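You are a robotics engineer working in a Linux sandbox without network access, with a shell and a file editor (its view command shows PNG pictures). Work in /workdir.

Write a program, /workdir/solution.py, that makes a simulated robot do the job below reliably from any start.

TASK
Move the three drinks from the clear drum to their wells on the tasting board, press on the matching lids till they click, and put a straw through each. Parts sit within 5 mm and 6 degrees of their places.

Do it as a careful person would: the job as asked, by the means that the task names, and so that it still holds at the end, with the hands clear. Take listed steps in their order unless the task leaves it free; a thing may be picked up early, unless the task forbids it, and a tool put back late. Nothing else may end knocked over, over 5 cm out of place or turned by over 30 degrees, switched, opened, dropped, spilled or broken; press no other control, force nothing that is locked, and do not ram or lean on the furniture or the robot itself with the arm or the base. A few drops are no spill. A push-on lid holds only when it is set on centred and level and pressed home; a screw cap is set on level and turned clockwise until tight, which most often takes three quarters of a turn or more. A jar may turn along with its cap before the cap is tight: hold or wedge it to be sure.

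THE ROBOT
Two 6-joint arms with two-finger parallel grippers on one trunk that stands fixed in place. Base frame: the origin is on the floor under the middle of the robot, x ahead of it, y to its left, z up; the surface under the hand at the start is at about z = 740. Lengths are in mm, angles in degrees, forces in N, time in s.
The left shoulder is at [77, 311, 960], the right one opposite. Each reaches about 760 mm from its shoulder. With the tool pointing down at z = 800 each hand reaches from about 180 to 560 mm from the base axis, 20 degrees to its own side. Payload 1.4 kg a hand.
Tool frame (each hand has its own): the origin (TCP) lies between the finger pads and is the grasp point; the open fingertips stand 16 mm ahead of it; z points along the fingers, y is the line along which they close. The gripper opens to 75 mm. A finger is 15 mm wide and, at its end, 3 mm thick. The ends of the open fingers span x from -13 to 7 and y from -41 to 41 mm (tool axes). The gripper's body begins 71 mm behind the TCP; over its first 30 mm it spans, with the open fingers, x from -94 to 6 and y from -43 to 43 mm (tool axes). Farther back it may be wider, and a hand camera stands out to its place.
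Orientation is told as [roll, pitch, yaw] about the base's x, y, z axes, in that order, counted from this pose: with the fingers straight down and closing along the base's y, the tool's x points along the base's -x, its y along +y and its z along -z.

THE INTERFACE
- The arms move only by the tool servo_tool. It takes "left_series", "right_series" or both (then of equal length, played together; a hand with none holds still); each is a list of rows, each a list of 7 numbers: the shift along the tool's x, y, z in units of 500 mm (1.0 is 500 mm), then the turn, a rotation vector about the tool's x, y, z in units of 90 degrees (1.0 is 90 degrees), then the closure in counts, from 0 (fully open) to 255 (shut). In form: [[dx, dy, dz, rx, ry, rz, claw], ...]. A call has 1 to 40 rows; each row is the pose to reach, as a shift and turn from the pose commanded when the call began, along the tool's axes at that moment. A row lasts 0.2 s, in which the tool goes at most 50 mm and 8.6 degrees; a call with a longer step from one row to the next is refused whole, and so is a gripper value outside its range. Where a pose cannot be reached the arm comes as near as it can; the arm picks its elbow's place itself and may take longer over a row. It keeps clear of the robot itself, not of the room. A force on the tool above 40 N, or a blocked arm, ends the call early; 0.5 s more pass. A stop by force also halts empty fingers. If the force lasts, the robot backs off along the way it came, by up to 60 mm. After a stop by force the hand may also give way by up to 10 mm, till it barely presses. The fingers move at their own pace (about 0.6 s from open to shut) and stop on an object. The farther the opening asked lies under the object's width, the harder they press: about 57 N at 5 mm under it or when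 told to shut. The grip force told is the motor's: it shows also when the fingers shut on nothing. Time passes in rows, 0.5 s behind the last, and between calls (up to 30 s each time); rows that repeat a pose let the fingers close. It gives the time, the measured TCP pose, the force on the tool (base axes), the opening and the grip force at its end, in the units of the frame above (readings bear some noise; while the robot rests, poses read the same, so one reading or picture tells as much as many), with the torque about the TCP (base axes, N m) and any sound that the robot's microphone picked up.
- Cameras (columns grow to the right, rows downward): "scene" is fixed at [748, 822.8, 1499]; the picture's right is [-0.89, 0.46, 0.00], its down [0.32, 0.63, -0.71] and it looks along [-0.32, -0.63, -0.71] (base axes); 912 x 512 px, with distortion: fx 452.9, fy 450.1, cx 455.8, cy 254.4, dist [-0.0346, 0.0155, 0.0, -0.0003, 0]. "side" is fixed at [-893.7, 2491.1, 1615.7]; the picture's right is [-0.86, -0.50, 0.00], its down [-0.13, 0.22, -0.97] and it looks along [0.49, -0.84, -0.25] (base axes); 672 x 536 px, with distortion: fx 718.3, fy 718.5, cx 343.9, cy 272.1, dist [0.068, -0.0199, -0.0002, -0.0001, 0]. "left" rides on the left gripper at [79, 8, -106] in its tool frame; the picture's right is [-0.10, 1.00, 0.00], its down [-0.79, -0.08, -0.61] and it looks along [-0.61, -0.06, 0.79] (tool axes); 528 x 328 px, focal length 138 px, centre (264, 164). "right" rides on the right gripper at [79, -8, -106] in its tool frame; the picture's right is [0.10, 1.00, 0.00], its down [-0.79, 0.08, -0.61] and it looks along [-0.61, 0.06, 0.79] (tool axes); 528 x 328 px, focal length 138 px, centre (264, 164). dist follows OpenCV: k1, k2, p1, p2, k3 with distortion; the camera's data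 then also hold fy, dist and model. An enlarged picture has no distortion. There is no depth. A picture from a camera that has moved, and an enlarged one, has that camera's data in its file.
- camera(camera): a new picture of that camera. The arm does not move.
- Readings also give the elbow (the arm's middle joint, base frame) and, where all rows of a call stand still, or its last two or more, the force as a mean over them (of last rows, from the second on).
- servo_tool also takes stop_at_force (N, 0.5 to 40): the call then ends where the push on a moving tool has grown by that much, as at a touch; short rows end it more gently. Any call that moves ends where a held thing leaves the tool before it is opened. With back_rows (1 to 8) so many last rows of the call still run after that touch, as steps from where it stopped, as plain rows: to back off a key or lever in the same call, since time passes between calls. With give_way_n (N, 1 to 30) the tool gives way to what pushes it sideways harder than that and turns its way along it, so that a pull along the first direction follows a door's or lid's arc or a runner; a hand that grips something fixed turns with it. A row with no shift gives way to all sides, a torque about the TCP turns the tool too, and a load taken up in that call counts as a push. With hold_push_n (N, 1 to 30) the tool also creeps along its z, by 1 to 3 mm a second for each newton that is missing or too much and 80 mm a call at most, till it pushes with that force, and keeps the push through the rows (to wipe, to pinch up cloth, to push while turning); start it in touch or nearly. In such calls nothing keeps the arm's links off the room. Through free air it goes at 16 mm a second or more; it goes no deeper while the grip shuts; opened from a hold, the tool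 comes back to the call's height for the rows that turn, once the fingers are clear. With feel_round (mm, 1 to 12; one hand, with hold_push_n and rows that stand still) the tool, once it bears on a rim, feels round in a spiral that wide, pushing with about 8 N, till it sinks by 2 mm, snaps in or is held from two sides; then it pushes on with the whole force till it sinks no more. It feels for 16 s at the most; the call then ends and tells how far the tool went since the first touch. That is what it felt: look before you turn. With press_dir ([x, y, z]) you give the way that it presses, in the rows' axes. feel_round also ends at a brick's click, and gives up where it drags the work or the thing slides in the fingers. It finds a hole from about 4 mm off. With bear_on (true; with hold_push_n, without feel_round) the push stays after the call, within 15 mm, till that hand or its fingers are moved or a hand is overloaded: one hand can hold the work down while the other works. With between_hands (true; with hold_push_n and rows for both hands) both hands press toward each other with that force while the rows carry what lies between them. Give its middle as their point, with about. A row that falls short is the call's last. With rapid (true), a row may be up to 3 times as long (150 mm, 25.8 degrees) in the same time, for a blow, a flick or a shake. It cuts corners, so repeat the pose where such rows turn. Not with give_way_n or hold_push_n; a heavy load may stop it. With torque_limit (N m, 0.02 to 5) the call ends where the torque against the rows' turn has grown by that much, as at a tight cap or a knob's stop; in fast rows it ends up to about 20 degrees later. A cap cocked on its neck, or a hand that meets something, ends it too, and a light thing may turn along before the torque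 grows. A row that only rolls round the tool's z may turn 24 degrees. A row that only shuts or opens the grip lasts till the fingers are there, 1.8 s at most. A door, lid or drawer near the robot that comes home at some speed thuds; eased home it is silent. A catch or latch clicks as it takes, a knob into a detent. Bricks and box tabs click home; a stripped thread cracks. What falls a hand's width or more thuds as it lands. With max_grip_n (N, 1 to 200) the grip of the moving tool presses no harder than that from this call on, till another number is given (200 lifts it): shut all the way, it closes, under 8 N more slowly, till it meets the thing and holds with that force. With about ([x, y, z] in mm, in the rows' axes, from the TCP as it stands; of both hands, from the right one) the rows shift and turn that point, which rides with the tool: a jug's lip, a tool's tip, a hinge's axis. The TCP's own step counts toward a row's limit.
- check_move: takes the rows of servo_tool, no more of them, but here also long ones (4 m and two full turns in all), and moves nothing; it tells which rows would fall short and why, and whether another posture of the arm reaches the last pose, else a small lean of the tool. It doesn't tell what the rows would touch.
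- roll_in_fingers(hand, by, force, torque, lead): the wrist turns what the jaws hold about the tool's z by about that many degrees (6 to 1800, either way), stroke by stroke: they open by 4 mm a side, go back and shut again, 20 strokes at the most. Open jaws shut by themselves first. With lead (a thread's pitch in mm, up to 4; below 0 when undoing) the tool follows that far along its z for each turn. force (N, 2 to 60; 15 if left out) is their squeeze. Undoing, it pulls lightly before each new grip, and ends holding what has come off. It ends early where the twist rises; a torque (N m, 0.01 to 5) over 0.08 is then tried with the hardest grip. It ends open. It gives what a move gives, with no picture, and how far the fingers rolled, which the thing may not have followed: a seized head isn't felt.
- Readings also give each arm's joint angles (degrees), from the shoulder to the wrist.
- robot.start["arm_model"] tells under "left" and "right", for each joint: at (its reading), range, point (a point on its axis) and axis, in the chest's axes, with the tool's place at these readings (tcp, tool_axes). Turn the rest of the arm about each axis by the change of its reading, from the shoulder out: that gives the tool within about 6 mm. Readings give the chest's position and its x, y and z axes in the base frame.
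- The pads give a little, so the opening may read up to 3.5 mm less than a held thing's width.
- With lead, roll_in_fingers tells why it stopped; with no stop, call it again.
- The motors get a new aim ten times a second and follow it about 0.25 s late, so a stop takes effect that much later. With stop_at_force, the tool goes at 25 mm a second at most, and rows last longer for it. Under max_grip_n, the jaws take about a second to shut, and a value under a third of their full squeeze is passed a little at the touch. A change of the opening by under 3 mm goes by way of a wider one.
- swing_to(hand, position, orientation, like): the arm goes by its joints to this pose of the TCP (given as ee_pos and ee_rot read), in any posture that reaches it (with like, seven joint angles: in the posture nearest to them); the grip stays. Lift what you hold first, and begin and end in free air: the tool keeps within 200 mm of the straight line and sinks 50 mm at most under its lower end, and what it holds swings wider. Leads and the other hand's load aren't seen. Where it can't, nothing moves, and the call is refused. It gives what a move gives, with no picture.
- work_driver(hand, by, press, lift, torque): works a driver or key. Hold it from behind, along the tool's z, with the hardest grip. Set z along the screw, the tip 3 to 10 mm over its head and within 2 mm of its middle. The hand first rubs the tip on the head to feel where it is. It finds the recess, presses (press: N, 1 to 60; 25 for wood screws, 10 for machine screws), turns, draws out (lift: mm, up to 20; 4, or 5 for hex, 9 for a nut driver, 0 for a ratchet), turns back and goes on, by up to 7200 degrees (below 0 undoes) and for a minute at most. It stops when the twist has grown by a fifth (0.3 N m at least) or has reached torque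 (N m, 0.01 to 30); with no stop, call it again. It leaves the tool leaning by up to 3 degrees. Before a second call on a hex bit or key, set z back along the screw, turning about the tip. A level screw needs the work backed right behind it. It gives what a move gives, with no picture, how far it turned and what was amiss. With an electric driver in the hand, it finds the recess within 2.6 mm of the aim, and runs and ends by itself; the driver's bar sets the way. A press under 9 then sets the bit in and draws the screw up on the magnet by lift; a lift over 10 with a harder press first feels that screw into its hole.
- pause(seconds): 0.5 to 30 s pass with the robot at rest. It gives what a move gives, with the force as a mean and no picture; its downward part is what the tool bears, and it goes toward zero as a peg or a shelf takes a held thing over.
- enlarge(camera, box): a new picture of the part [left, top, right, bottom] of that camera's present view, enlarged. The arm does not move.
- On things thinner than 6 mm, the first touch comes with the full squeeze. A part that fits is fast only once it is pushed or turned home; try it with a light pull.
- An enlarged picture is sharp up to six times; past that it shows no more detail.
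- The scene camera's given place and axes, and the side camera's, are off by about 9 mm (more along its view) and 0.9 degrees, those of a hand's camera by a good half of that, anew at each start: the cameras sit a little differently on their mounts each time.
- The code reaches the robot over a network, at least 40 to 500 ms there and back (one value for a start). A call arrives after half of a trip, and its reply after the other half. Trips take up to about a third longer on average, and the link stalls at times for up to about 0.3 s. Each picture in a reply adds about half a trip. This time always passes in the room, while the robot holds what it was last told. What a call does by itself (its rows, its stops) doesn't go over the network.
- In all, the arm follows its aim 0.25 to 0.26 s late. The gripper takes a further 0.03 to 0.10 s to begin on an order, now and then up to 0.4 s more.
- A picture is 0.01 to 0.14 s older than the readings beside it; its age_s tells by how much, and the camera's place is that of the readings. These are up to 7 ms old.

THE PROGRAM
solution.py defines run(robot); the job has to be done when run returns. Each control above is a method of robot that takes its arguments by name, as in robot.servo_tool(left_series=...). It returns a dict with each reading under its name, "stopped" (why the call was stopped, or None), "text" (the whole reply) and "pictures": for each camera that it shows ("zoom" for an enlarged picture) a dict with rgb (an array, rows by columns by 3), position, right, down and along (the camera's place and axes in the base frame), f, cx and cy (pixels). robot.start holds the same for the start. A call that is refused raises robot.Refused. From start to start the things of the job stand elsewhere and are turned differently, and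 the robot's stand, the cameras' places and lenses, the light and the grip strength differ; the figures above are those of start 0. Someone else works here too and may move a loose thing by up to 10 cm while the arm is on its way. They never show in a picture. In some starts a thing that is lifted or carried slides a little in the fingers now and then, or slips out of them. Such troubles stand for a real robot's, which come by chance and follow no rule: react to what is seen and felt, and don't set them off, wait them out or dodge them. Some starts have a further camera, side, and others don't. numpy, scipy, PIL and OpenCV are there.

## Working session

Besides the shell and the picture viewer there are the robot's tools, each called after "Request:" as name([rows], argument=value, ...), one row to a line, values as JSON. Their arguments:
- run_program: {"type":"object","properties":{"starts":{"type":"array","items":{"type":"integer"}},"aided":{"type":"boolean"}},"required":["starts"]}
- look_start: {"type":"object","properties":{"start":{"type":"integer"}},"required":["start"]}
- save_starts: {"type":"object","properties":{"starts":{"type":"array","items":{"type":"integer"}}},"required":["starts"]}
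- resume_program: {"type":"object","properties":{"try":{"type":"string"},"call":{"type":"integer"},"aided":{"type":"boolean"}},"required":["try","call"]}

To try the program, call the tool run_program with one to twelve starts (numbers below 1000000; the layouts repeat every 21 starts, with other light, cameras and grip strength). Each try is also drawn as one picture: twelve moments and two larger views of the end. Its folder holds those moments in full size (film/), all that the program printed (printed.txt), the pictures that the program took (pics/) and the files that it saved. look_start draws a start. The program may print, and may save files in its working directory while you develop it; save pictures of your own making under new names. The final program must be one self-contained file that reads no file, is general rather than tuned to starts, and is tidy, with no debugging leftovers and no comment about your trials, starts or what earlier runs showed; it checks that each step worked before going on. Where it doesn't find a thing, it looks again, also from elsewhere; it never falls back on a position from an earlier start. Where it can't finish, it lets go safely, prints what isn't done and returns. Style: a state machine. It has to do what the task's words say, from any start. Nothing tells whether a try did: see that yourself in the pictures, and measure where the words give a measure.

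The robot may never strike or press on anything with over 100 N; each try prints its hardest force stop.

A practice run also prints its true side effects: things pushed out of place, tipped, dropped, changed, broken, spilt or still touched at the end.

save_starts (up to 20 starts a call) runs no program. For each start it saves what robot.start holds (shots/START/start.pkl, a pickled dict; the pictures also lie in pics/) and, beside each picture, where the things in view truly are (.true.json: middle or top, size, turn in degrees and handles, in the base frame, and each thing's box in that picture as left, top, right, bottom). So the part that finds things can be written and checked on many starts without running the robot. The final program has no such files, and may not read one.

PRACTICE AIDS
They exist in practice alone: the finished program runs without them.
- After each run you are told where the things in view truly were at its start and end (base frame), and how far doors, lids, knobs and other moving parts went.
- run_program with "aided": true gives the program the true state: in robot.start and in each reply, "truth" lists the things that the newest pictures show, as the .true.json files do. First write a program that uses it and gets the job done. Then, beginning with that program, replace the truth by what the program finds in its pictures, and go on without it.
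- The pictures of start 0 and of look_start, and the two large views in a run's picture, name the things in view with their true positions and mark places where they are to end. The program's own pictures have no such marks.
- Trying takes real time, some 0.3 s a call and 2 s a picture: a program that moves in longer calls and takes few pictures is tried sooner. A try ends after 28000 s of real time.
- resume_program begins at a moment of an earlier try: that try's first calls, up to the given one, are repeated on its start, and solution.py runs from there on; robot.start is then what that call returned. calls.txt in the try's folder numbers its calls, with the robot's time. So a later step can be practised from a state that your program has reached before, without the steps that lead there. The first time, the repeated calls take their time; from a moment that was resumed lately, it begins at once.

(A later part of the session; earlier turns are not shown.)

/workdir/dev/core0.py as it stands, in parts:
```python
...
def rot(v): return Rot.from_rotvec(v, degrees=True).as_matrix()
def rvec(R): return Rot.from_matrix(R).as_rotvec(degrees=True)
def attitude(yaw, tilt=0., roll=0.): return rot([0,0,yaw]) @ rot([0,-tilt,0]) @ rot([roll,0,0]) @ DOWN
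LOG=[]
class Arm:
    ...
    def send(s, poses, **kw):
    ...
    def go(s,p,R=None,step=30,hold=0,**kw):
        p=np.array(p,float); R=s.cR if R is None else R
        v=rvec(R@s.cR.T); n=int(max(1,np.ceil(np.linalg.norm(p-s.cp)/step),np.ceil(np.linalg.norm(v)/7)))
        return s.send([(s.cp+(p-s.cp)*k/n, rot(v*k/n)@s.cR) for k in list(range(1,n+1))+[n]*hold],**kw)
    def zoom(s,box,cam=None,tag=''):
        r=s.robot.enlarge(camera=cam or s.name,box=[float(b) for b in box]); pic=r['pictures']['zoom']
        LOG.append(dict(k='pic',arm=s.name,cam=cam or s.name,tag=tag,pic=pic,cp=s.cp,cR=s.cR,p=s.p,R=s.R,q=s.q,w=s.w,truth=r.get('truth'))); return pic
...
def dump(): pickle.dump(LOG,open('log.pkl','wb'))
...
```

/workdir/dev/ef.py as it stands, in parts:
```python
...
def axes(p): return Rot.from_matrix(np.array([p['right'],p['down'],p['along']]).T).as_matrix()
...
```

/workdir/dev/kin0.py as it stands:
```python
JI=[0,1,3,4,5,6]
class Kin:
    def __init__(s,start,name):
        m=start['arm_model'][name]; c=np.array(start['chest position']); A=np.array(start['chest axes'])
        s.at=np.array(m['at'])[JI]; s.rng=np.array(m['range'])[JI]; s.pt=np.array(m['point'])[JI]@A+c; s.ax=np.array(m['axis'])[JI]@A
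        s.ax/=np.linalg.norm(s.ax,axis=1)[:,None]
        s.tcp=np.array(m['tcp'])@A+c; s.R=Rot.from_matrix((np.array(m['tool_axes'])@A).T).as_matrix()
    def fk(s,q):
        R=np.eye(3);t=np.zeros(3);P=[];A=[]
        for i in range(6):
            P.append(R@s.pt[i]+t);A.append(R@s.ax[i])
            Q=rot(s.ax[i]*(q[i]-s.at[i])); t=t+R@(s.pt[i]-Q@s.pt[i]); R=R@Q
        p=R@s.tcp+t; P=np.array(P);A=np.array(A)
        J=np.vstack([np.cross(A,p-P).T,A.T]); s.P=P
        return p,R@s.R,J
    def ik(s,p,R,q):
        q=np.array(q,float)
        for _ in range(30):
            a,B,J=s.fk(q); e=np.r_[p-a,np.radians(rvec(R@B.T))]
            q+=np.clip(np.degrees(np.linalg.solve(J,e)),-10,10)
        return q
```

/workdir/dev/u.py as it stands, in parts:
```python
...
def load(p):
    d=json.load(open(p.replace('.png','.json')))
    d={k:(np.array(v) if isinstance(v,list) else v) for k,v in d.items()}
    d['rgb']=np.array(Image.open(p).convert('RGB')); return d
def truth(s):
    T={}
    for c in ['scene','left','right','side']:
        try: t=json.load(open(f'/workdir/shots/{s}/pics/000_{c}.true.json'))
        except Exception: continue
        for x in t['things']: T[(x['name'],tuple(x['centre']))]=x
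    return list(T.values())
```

```bash
cd /workdir/dev; cat > a6.py <<'EOF'
from ef import *
for run in('005_start11','005_start9'):
  L=pickle.load(open(f'../runs/{run}/log.pkl','rb'));st=pickle.load(open(f'../runs/{run}/start.pkl','rb'))
  for arm in('left','right'):
    K=Kin(st,arm);D=[]
    for e in [e for e in L if e['k']=='move' and e['arm']==arm][:23]:
        q=K.ik(e['p'],e['R'],e['q'][JI]);dq=K.ik(e['cp'],e['cR'],q)-q;J=K.fk(q)[2];J[:3]/=1000
        D.append((np.radians(dq),J,e['f'],np.array(e['r'][arm+'_moment']),q))
    def m1(x,d): 
        J=d[1]*np.array([1,1,1,x[7],x[7],x[7]])[:,None]
        w=-np.linalg.solve(J@J.T+x[6]**2*np.eye(6),J@(x[:6]*d[0]));return np.r_[w[:3]-d[2],(w[3:]*x[7]-d[3])*15]
    def m2(x,d):
        J=d[1][:3];return -np.linalg.solve(J@J.T+x[6]**2*np.eye(3),J@(x[:6]*d[0]))-d[2]
    for m in(m1,m2):
        r=least_squares(lambda x:np.concatenate([m(x,d) for d in D]),[80,80,80,10,10,10,.01,1]);print(run,arm,r.x,np.sqrt(np.mean(r.fun**2)))
    dq=np.degrees([d[0] for d in D]);print(np.sort(dq,0)[[1,3,-4,-2]])
EOF
python3 a6.py
```

```text
005_start11 left [ -3.61  11.59 150.35   9.76   4.88   6.1    0.     0.  ] 1.5278052458023168
005_start11 left [ 33.75  28.58 218.65  17.95  -8.43 -12.97  -0.14   1.  ] 1.5707982605296582
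[[-0.45 -1.96 -1.72 -1.73 -1.23 -1.08]
 [-0.41 -1.91 -1.67 -0.88 -1.15 -1.05]
 [ 0.56  1.72  0.94  1.34  1.32  1.14]
 [ 0.65  1.77  1.25  1.47  1.38  1.47]]
005_start11 right [ 35.35  39.66 259.24   8.39  28.02  37.07  -0.18   0.08] 1.9339184644332825
005_start11 right [79.93 77.   82.39  8.81  9.95 10.05 -0.    1.  ] 4.148450094612619
[[-0.49 -2.54 -1.92 -1.31 -1.31 -1.21]
 [-0.43 -1.76 -1.76 -0.99 -1.23 -1.04]
 [ 0.4   1.85  0.52  1.51  1.2   0.99]
 [ 0.44  1.98  0.69  1.61  1.25  1.06]]
005_start9 left [ 64.02  40.57 231.94  19.88  34.85  40.88  -0.24   0.09] 1.4670177347733415
005_start9 left [ 76.54  23.97 121.48   0.61   7.35  12.47   0.     1.  ] 2.0535373890922486
[[-0.52 -1.78 -1.72 -1.6  -1.33 -1.13]
 [-0.37 -1.63 -1.52 -1.33 -1.22 -1.01]
 [ 0.48  1.42  1.    1.63  1.3   1.2 ]
 [ 0.52  1.49  1.08  1.75  1.41  1.36]]
005_start9 right [ -3.38  11.08 181.1   -1.1    5.19   8.38   0.     0.  ] 2.172922967443118
005_start9 right [79.97 78.87 81.16  9.03  9.96 10.07 -0.    1.  ] 4.024893535465054
[[-0.43 -2.37 -1.48 -1.43 -0.97 -1.21]
 [-0.4  -2.23 -1.3  -1.27 -0.88 -1.09]
 [ 0.21  1.49  1.06  1.41  0.94  1.03]
 [ 0.25  1.62  1.37  1.44  0.95  1.1 ]]
```

```bash
cd /workdir; cat > dev/e4.py <<'EOF'
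def run(robot):
    A={n:Arm(robot,n) for n in('left','right')};L=A['right'];K=Kin(robot.start,'right')
    pickle.dump({k:v for k,v in robot.start.items()},open('start.pkl','wb'))
    L.claw=255
    L.go([400,-340,950],attitude(0))
    L.go([400,-340,830],attitude(0),hold=2)
    q0=K.ik(L.cp,L.cR,L.q[JI])
    for j in range(6):
        for d in [1,2,3,2.5,2,1.5,1,.5,0,-.5,-1,-1.5,-2,-3,-2,-1,0]:
            q=q0.copy();q[j]+=d;p,R,_=K.fk(q);L.go(p,R,hold=2);LOG[-1]['tag']=('sweep',j,d)
    for z in list(range(780,690,-8))+list(range(700,800,16)):
        L.go([400,-340,z],attitude(0),hold=2);LOG[-1]['tag']=('press',z,0)
        if L.r['stopped']:break
    dump()
EOF
cat dev/core0.py dev/kin0.py dev/e4.py > solution.py; cat > dev/a7.py <<'EOF'
from ef import *
import matplotlib; matplotlib.use('Agg'); import matplotlib.pyplot as plt
EOF
python3 -c "import matplotlib"; python3 -c "import numba"; pip list 2>/dev/null
```

```text
Traceback (most recent call last):
  File "<string>", line 1, in <module>
    import matplotlib
ModuleNotFoundError: No module named 'matplotlib'
Traceback (most recent call last):
  File "<string>", line 1, in <module>
    import numba
ModuleNotFoundError: No module named 'numba'
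```

Request:
run_program(starts=[14])

```text
start 14: the program ran to its end; ended at 154 s after 123 calls; force stops 0; side effects: none; picture: runs/007_start14/film.png
truly, at the start (base frame, mm): tasting board middle [472.0, 183.0, 755.0], turned 0.0 degrees; cola taster cup middle [367.0, 295.0, 783.0], turned -29.0 degrees; black steel straw middle [480.0, -85.0, 816.0], turned -90.0 degrees; orange taster cup middle [526.0, 450.0, 797.0], turned -86.0 degrees; black steel straw middle [480.0, -130.0, 816.0], turned -90.0 degrees; lime taster cup middle [558.0, 302.0, 783.0], turned 43.0 degrees; black steel straw middle [480.0, -175.0, 816.0], turned -90.0 degrees; red taster lid middle [562.0, -120.0, 750.0], turned 67.0 degrees; orange taster lid middle [546.0, 24.0, 750.0], turned 154.0 degrees; green taster lid middle [427.0, 68.0, 750.0], turned -102.0 degrees
truly, at the end (base frame, mm): tasting board middle [472.0, 183.0, 755.0], turned 0.0 degrees; cola taster cup middle [367.0, 295.0, 783.0], turned -29.0 degrees; black steel straw middle [480.0, -85.0, 816.0], turned -90.0 degrees; orange taster cup middle [526.0, 450.0, 797.0], turned -86.0 degrees; black steel straw middle [480.0, -130.0, 816.0], turned -90.0 degrees; lime taster cup middle [558.0, 302.0, 783.0], turned 43.0 degrees; black steel straw middle [480.0, -175.0, 816.0], turned -90.0 degrees; red taster lid middle [562.0, -120.0, 750.0], turned 67.0 degrees; orange taster lid middle [546.0, 24.0, 750.0], turned 154.0 degrees; green taster lid middle [427.0, 68.0, 750.0], turned -102.0 degrees
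```

```bash
cd /workdir/dev; cat > a7.py <<'EOF'
from ef import *
run='007_start14'
L=pickle.load(open(f'../runs/{run}/log.pkl','rb'));st=pickle.load(open(f'../runs/{run}/start.pkl','rb'));K=Kin(st,'right')
for j in range(6):
    o=[]
    for e in L:
        if e.get('tag',[0,0])[:2]==('sweep',j):
            q=K.ik(e['p'],e['R'],e['q'][JI]);dq=K.ik(e['cp'],e['cR'],q)-q;J=K.fk(q)[2];J[:3]/=1000
            o.append([dq[j],-(J.T@np.r_[e['f'],e['r']['right_moment']])[j],-(J[:3].T@e['f'])[j]])
    print(j,np.array(o).T[:2])
for e in L:
    if e.get('tag',[0])[0]=='press':
        q=K.ik(e['p'],e['R'],e['q'][JI]);dq=K.ik(e['cp'],e['cR'],q)-q;J=K.fk(q)[2];J[:3]/=1000
        print(e['tag'][1],e['p'],e['f'].round(1),e['r']['right_moment'],dq[1:4],-(J.T@np.r_[e['f'],e['r']['right_moment']])[1:4])
print(J)
EOF
python3 a7.py
```

```text
0 [[ 0.18  0.33  0.26 -0.13 -0.42 -0.35 -0.31 -0.35 -0.41 -0.49 -0.42 -0.41 -0.28 -0.06  0.59  0.28  0.24]
 [ 0.03  0.27  0.25 -0.02 -0.07 -0.28 -0.31 -0.3  -0.21 -0.24 -0.2  -0.24 -0.26 -0.15  0.2   0.18  0.14]]
1 [[ 1.51  1.64  1.59  1.11  0.6   0.11 -0.33 -0.84 -1.24 -1.74 -1.66 -1.72 -1.62 -1.26 -0.36  0.65  1.56]
 [ 0.84  0.84  0.63  0.61  0.34  0.2   0.05 -0.27 -0.12 -0.06  0.08  0.12  0.32  0.29  0.41  0.62  0.55]]
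2 [[ 0.86  0.73  0.38 -0.01 -0.58 -1.05 -1.41 -1.31 -1.23 -1.3  -1.43 -1.08 -1.41 -1.51 -0.52  0.49  0.21]
 [ 0.43  0.59  0.75 -0.27 -0.82 -1.36 -2.26 -2.25 -2.4  -2.35 -2.25 -1.95 -1.89 -2.28 -0.3  -0.    0.63]]
3 [[ 0.48  1.39  1.38  1.01  0.53  0.03 -0.47 -0.4  -0.52 -0.68 -0.34 -0.47 -0.66 -0.59  0.32  1.08  1.49]
 [-0.04  0.04 -0.17 -0.02 -0.19 -0.14 -0.35 -0.26 -0.26 -0.72 -0.07 -0.5  -0.51 -0.28 -0.39 -0.21  0.  ]]
4 [[ 0.81  0.8   0.8   0.3  -0.04 -0.43 -0.95 -1.15 -0.85 -0.95 -1.15 -0.83 -1.05 -0.73  0.17  0.96  0.97]
 [ 0.03  0.09  0.03  0.06  0.03 -0.02 -0.05 -0.08 -0.04 -0.04 -0.13 -0.01 -0.1  -0.03  0.    0.1   0.05]]
5 [[ 0.66  1.18  1.05  0.61  0.14 -0.27 -0.61 -0.69 -0.48 -0.58 -0.44 -0.67 -0.43 -0.66  0.22  1.01  0.92]
 [ 0.07  0.03  0.1   0.03 -0.02 -0.08 -0.07 -0.13 -0.05 -0.08 -0.07 -0.1  -0.1  -0.09 -0.01  0.08  0.07]]
780 [ 403.  -339.5  788. ] [ 0.6 -0.4  1.9] [0.04, 0.06, 0.09] [ 1.01  0.57 -0.97] [ 0.66  0.48 -0.  ]
772 [ 405.3 -340.3  782.3] [ 0.9 -0.2  2.4] [0.04, 0.08, 0.07] [ 1.42  0.61 -0.82] [0.87 0.67 0.04]
764 [ 405.2 -339.9  774.2] [ 0.5 -0.2  2.6] [0.08, 0.09, 0.05] [ 1.49  0.47 -0.73] [ 0.86  0.53 -0.07]
756 [ 405.  -340.   766.6] [0.5 0.  2.7] [0.07, 0.1, 0.06] [ 1.7   0.22 -0.6 ] [ 0.86  0.51 -0.09]
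748 [ 405.5 -339.9  759.5] [ 0.4 -0.8  2.8] [0.08, 0.09, 0.09] [ 1.79  0.32 -0.79] [ 0.91  0.52 -0.1 ]
740 [ 405.3 -340.3  754.4] [-0.1  0.   7.5] [0.06, 0.02, 0.04] [ 2.11  0.53 -1.52] [ 2.42  1.09 -0.34]
732 [ 405.3 -340.6  754. ] [-2.8  0.5 10.5] [0.08, 0.05, 0.06] [ 3.25  0.64 -2.77] [ 2.8   0.41 -1.15]
724 [ 405.5 -340.3  753.6] [-5.   0.  15.7] [0.05, -0.01, 0.06] [ 4.39  0.74 -4.01] [ 4.14  0.42 -1.8 ]
716 [ 405.6 -339.4  753.3] [-5.2  0.4 21.4] [0.05, 0.02, 0.1] [ 5.44  0.99 -5.51] [ 5.92  1.14 -2.13]
708 [ 405.7 -339.7  752.9] [-5.4  0.3 25.5] [0.06, 0.06, 0.1] [ 6.25  1.62 -7.44] [ 7.17  1.6  -2.44]
700 [ 405.7 -340.2  752. ] [-5.   0.8 29.8] [0.02, 0.07, 0.11] [ 7.    2.17 -9.26] [ 8.67  2.36 -2.59]
692 [ 403.7 -340.   748.6] [-5.2  0.6 33. ] [0.06, 0.03, 0.07] [  7.79   1.93 -10.29] [ 9.59  2.63 -2.82]
700 [ 405.9 -340.   752. ] [-3.8  0.5 30.8] [0.01, 0.09, 0.09] [ 6.98  2.21 -9.27] [ 9.21  2.94 -2.38]
716 [ 405.7 -340.8  753.1] [ 2.9  0.5 21.8] [0.05, 0.17, 0.04] [ 4.66  2.24 -6.87] [ 7.58  4.24 -0.44]
732 [ 405.6 -340.7  754.2] [ 4.9  0.1 13.1] [-0.02, 0.18, 0.04] [ 2.51  1.92 -4.2 ] [5.12 3.76 0.43]
748 [ 405.6 -340.3  755.1] [ 6.6 -0.6  4.6] [0.05, 0.1, 0.05] [ 0.53  1.25 -1.24] [2.77 3.26 1.3 ]
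764 [ 403.1 -339.8  756.2] [ 6.6 -0.5 -2.5] [0.0, -0.11, 0.04] [-1.55  0.65  0.93] [0.65 2.4  1.81]
780 [ 398.9 -339.4  770.9] [ 4.2 -0.5 -3.1] [0.04, -0.05, 0.07] [-1.45 -0.07  0.94] [-0.17  1.21  1.2 ]
796 [ 392.4 -338.1  783.5] [-0.  -0.2 -3.9] [0.07, -0.09, 0.08] [-1.65 -0.94  0.81] [-1.14 -0.52  0.28]
[[ 0.04 -0.18 -0.38 -0.24 -0.02 -0.  ]
 [ 0.33  0.02  0.04  0.02 -0.17  0.04]
 [-0.   -0.31 -0.15  0.05  0.    0.  ]
 [ 0.    0.1   0.1   0.1  -0.99 -0.03]
 [ 0.    0.99  0.99  0.99  0.1   0.01]
 [ 1.    0.    0.    0.    0.03 -1.  ]]
```

```bash
cd /workdir; cat > dev/e5.py <<'EOF'
def run(robot):
    A={n:Arm(robot,n) for n in('left','right')}
    rng=np.random.default_rng(2)
    pickle.dump({k:v for k,v in robot.start.items()},open('start.pkl','wb'))
    for n,sg in(('left',1),('right',-1)):
        A[n].zoom([190,130,340,223],tag='fingers')
        A[n].go([A[n].p[0],A[n].p[1],1040],attitude(0,10))
    for n,sg in(('left',1),('right',-1)):
        A[n].go([260,420*sg,1050],attitude(0,20))
    A['left'].zoom([150,60,760,512],'scene','scene')
    for n,sg in(('left',1),('right',-1)):
        L=A[n];K=Kin(robot.start,n)
        k=0
        while k<30:
            p=np.array([rng.uniform(330,540),rng.uniform(-100,330) if sg>0 else rng.uniform(-250,200),rng.uniform(935,990)])
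            az=np.degrees(np.arctan2(p[1]-300*sg,p[0]-60))
            R=attitude(az+rng.uniform(-70,70),rng.uniform(-5,45))
            q=K.ik(p,R,L.q[JI])
            if np.any(q<K.rng[:,0]+5) or np.any(q>K.rng[:,1]-5) or q[2]<40 or np.linalg.norm(K.fk(q)[0]-p)>1: continue
            k+=1
            q0=K.ik(L.cp,L.cR,L.q[JI])
            m=int(max(np.abs(q-q0).max()/5,np.linalg.norm(p-L.cp)/30,np.linalg.norm(rvec(R@L.cR.T))/5))+1
            L.send([K.fk(q0+(q-q0)*min(i,m)/m)[:2] for i in range(1,m+3)])
            L.zoom([0,0,528,328],tag='full')
        for d in [3,1,-1,-3,-1,1,3]:
            p,R,_=K.fk(q+d*np.array([1,1,-1,1,1,1]))
            L.go(p,R,hold=2)
            L.zoom([0,0,528,328],tag='full')
        L.go([350,200*sg,1000],attitude(0,20))
        L.go([260,420*sg,1050],attitude(0,20))
        for c in(0,100,200,255,0):
            L.claw=c;L.go(L.cp,hold=4);L.zoom([200,130,330,210],tag='fingers')
    dump()
EOF
cat dev/core0.py dev/kin0.py dev/e5.py > solution.py
cd dev; cat > a8.py <<'EOF'
from ef import *
p=load('../shots/15/pics/000_scene.png')
print([t for t in truth(15) if 'leaf' in t['name']])
def ray(p,u,v):
    x=cv2.undistortPoints(np.float32([[[u,v]]]),np.array([[p['f'],0,p['cx']],[0,p['fy'],p['cy']],[0,0,1]]),p['dist'])[0,0]
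    return axes(p)@[*x,1]
def onz(p,u,v,z): d=ray(p,u,v);return p['position']+d*(z-p['position'][2])/d[2]
c=np.float32([[1092-912,698-512],[1309-912,585-512],[1385-912,741-512],[1215-912,889-512]])
P=np.array([onz(p,*c[i],z) for i,z in enumerate([1005,1005,741,741])]);print(P,(P-[571,139,740])@rot([0,0,-11]))
H=cv2.getPerspectiveTransform(c,np.float32([[0,0],[840,0],[840,594],[0,594]]))
w=cv2.warpPerspective(p['rgb'],H,(840,594),flags=cv2.INTER_CUBIC)
Image.fromarray(w).save('../pics/a.png')
EOF
python3 a8.py
```

```text
[{'name': 'tasting leaflet', 'centre': [571.0, 139.0, 873.0], 'size': [420.0, 193.0, 265.0], 'yaw': -101.0, 'tilt': 0, 'foot_top_z': [740.0, 1005.0], 'box': [139, 182, 320, 372]}]
[[ 650.03  336.54 1005.  ]
 [ 563.43  -52.45 1005.  ]
 [ 420.88  -37.39  741.  ]
 [ 510.91  361.93  741.  ]] [[  39.89  208.99  265.  ]
 [  29.1  -189.38  265.  ]
 [-113.71 -201.79    1.  ]
 [-101.52  207.37    1.  ]]
```

Request:
run_program(starts=[11,30,39], aided=true)

```text
start 11: the program ran to its end; ended at 280 s after 179 calls; force stops 0; side effects: none; picture: runs/008_start11/film.png
truly, at the start (base frame, mm): tasting board middle [437.0, 60.0, 755.0], turned 172.0 degrees; cola taster cup middle [411.0, 368.0, 797.0], turned -47.0 degrees; black steel straw middle [480.0, -85.0, 816.0], turned -90.0 degrees; orange taster cup middle [517.0, 580.0, 783.0], turned -158.0 degrees; black steel straw middle [480.0, -130.0, 816.0], turned -90.0 degrees; lime taster cup middle [371.0, 232.0, 783.0], turned -60.0 degrees; black steel straw middle [480.0, -175.0, 816.0], turned -90.0 degrees; red taster lid middle [361.0, -241.0, 750.0], turned -15.0 degrees; orange taster lid middle [525.0, -268.0, 750.0], turned -127.0 degrees; green taster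 lid middle [595.0, -115.0, 750.0], turned -26.0 degrees
truly, at the end (base frame, mm): tasting board middle [437.0, 60.0, 755.0], turned 172.0 degrees; cola taster cup middle [411.0, 368.0, 797.0], turned -47.0 degrees; black steel straw middle [480.0, -85.0, 816.0], turned -90.0 degrees; orange taster cup middle [517.0, 580.0, 783.0], turned -158.0 degrees; black steel straw middle [480.0, -130.0, 816.0], turned -90.0 degrees; lime taster cup middle [371.0, 232.0, 783.0], turned -60.0 degrees; black steel straw middle [480.0, -175.0, 816.0], turned -90.0 degrees; red taster lid middle [361.0, -241.0, 750.0], turned -15.0 degrees; orange taster lid middle [525.0, -268.0, 750.0], turned -127.0 degrees; green taster lid middle [595.0, -115.0, 750.0], turned -26.0 degrees

start 30: the program ran to its end; ended at 310 s after 179 calls; force stops 0; side effects: none; picture: runs/008_start30/film.png
truly, at the start (base frame, mm): tasting board middle [442.0, 128.0, 755.0], turned 152.0 degrees; cola taster cup middle [413.0, 301.0, 797.0], turned -9.0 degrees; black steel straw middle [480.0, -135.0, 816.0], turned -90.0 degrees; orange taster cup middle [571.0, 298.0, 783.0], turned 77.0 degrees; black steel straw middle [480.0, -180.0, 816.0], turned -90.0 degrees; lime taster cup middle [312.0, 314.0, 783.0], turned -24.0 degrees; black steel straw middle [480.0, -225.0, 816.0], turned -90.0 degrees; red taster lid middle [408.0, -342.0, 750.0], turned -122.0 degrees; orange taster lid middle [568.0, -228.0, 750.0], turned 48.0 degrees; green taster lid middle [537.0, -45.0, 750.0], turned -50.0 degrees; tasting leaflet middle [737.0, 131.0, 873.0], turned -88.0 degrees
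truly, at the end (base frame, mm): tasting board middle [442.0, 128.0, 755.0], turned 152.0 degrees; cola taster cup middle [413.0, 301.0, 797.0], turned -9.0 degrees; black steel straw middle [480.0, -135.0, 816.0], turned -90.0 degrees; orange taster cup middle [571.0, 298.0, 783.0], turned 77.0 degrees; black steel straw middle [480.0, -180.0, 816.0], turned -90.0 degrees; lime taster cup middle [312.0, 314.0, 783.0], turned -24.0 degrees; black steel straw middle [480.0, -225.0, 816.0], turned -90.0 degrees; red taster lid middle [408.0, -342.0, 750.0], turned -122.0 degrees; orange taster lid middle [568.0, -228.0, 750.0], turned 48.0 degrees; green taster lid middle [537.0, -45.0, 750.0], turned -50.0 degrees

start 39: the program ran to its end; ended at 282 s after 179 calls; force stops 0; side effects: none; picture: runs/008_start39/film.png
truly, at the start (base frame, mm): tasting board middle [523.0, 62.0, 755.0], turned -118.0 degrees; cola taster cup middle [358.0, 220.0, 783.0], turned -60.0 degrees; black steel straw middle [480.0, -135.0, 816.0], turned -90.0 degrees; orange taster cup middle [455.0, 391.0, 797.0], turned -110.0 degrees; black steel straw middle [480.0, -180.0, 816.0], turned -90.0 degrees; lime taster cup middle [574.0, 273.0, 783.0], turned 99.0 degrees; black steel straw middle [480.0, -225.0, 816.0], turned -90.0 degrees; red taster lid middle [566.0, -229.0, 750.0], turned -10.0 degrees; orange taster lid middle [310.0, -26.0, 750.0], turned -127.0 degrees; green taster lid middle [373.0, -146.0, 750.0], turned 126.0 degrees
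truly, at the end (base frame, mm): tasting board middle [523.0, 62.0, 755.0], turned -118.0 degrees; cola taster cup middle [358.0, 220.0, 783.0], turned -60.0 degrees; black steel straw middle [480.0, -135.0, 816.0], turned -90.0 degrees; orange taster cup middle [455.0, 391.0, 797.0], turned -110.0 degrees; black steel straw middle [480.0, -180.0, 816.0], turned -90.0 degrees; lime taster cup middle [574.0, 273.0, 783.0], turned 99.0 degrees; black steel straw middle [480.0, -225.0, 816.0], turned -90.0 degrees; red taster lid middle [566.0, -229.0, 750.0], turned -10.0 degrees; orange taster lid middle [310.0, -26.0, 750.0], turned -127.0 degrees; green taster lid middle [373.0, -146.0, 750.0], turned 126.0 degrees
```

View /workdir/pics/a.png

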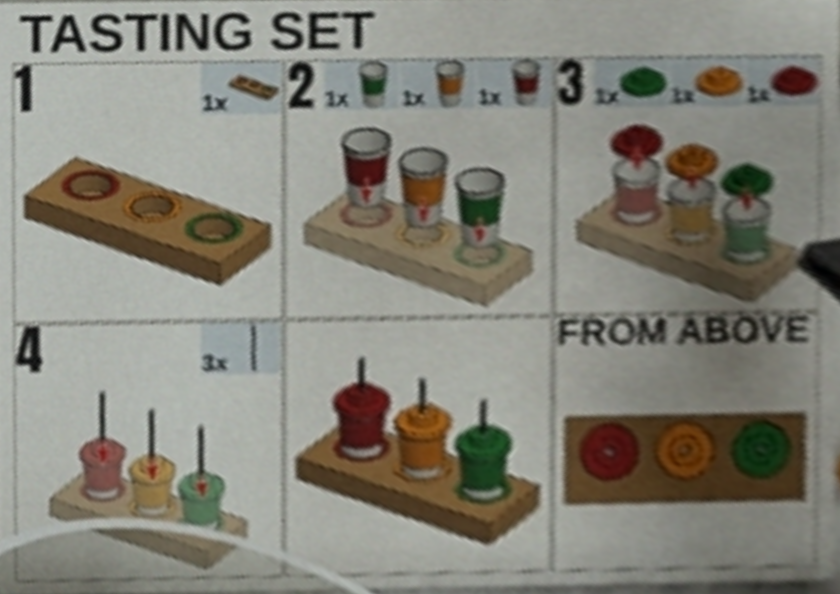

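```bash
cd /workdir/dev; cat > c1.py <<'EOF'
from ef import *
def white_of(rgb):
    px=rgb[::3,::3].reshape(-1,3).astype(float); hi=px.max(1); lo=px.min(1)
    px=px[(lo>.55*hi)&(hi<250)&(hi>70)]; l=px.sum(1)
    return np.median(px[l>=np.percentile(l,60)],0)
W=np.zeros((4*200,6*300,3),np.uint8)
for k,s in enumerate(list(range(23))+[42]):
    st=pickle.load(open(f'../shots/{s}/start.pkl','rb'));o=[]
    for c in('right','left'):
        rgb=st['pictures'][c]['rgb'];w=white_of(rgb);o.append(w)
        im=cv2.GaussianBlur(rgb.astype(np.float32),(0,0),.7)/w.astype(np.float32)
        hsv=cv2.cvtColor(im,cv2.COLOR_RGB2HSV);h=(hsv[...,0]+30)%360;S=hsv[...,1];V=hsv[...,2]
        flat=cv2.morphologyEx(im,cv2.MORPH_GRADIENT,np.ones((3,3))).max(2)<.13
        m=flat&(S>.1)&(V>.15)&(h<200)
        hh=np.where(h<90,h*2.4,216+(h-90)*.7)
        W[(k//6*200+199-S[m]*199).astype(int),(k%6*300+hh[m]).astype(int)]=np.clip(im[m]*255,0,255)
    print(s,*o,white_of(st['pictures']['scene']['rgb']),end=' | ')
W[::200]=255;W[100::200]=60;W[50::100]=30;W[:,::300]=255;W[:,72::300]=60;W[:,144::300]=60
Image.fromarray(W).save('../pics/a.png')
EOF
python3 c1.py | tr -d .
```

```text
0 [197 192 178] [214 202 184] [237 227 200] | 1 [207 187 159] [208  1915 163 ] [217 191 162] | 2 [175 167 153] [176 173 158] [199 196 180] | 3 [200 191 161] [212 195 165] [233 215 184] | 4 [164 155 134] [199 189 164] [214 202 174] | 5 [203 191 164] [223 207 173] [191 198 179] | 6 [199 166 137] [186 161 133] [226 205 170] | 7 [209 198 174] [179 175 156] [196 187 163] | 8 [209 194 162] [181 171 146] [188 178 154] | 9 [177 165 142] [194 188 159] [197 190 168] | 10 [181 178 159] [173 169 153] [187 186 173] | 11 [221 203 174] [204 188 159] [222 210 183] | 12 [179 163 141] [189 177 157] [204 187 160] | 13 [171 160 140] [199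 192 172] [168 164 149] | 14 [164 162 142] [169 174 157] [192 182 157] | 15 [155 147 135] [160 150 136] [157 160 151] | 16 [186 172 145] [190 174 147] [201 185 156] | 17 [154 142 123] [200 195 179] [180 174 156] | 18 [185 179 159] [211 205 183] [218 209 187] | 19 [210 199 170] [202 192 163] [216 206 178] | 20 [172 158 132] [213 203 180] [228 218 195] | 21 [206 199 173] [205 194 172] [241 229 205] | 22 [148 132 112] [195 183 158] [196 183 159] | 42 [171 170 154] [199 195 175] [238 230 205] | 
```

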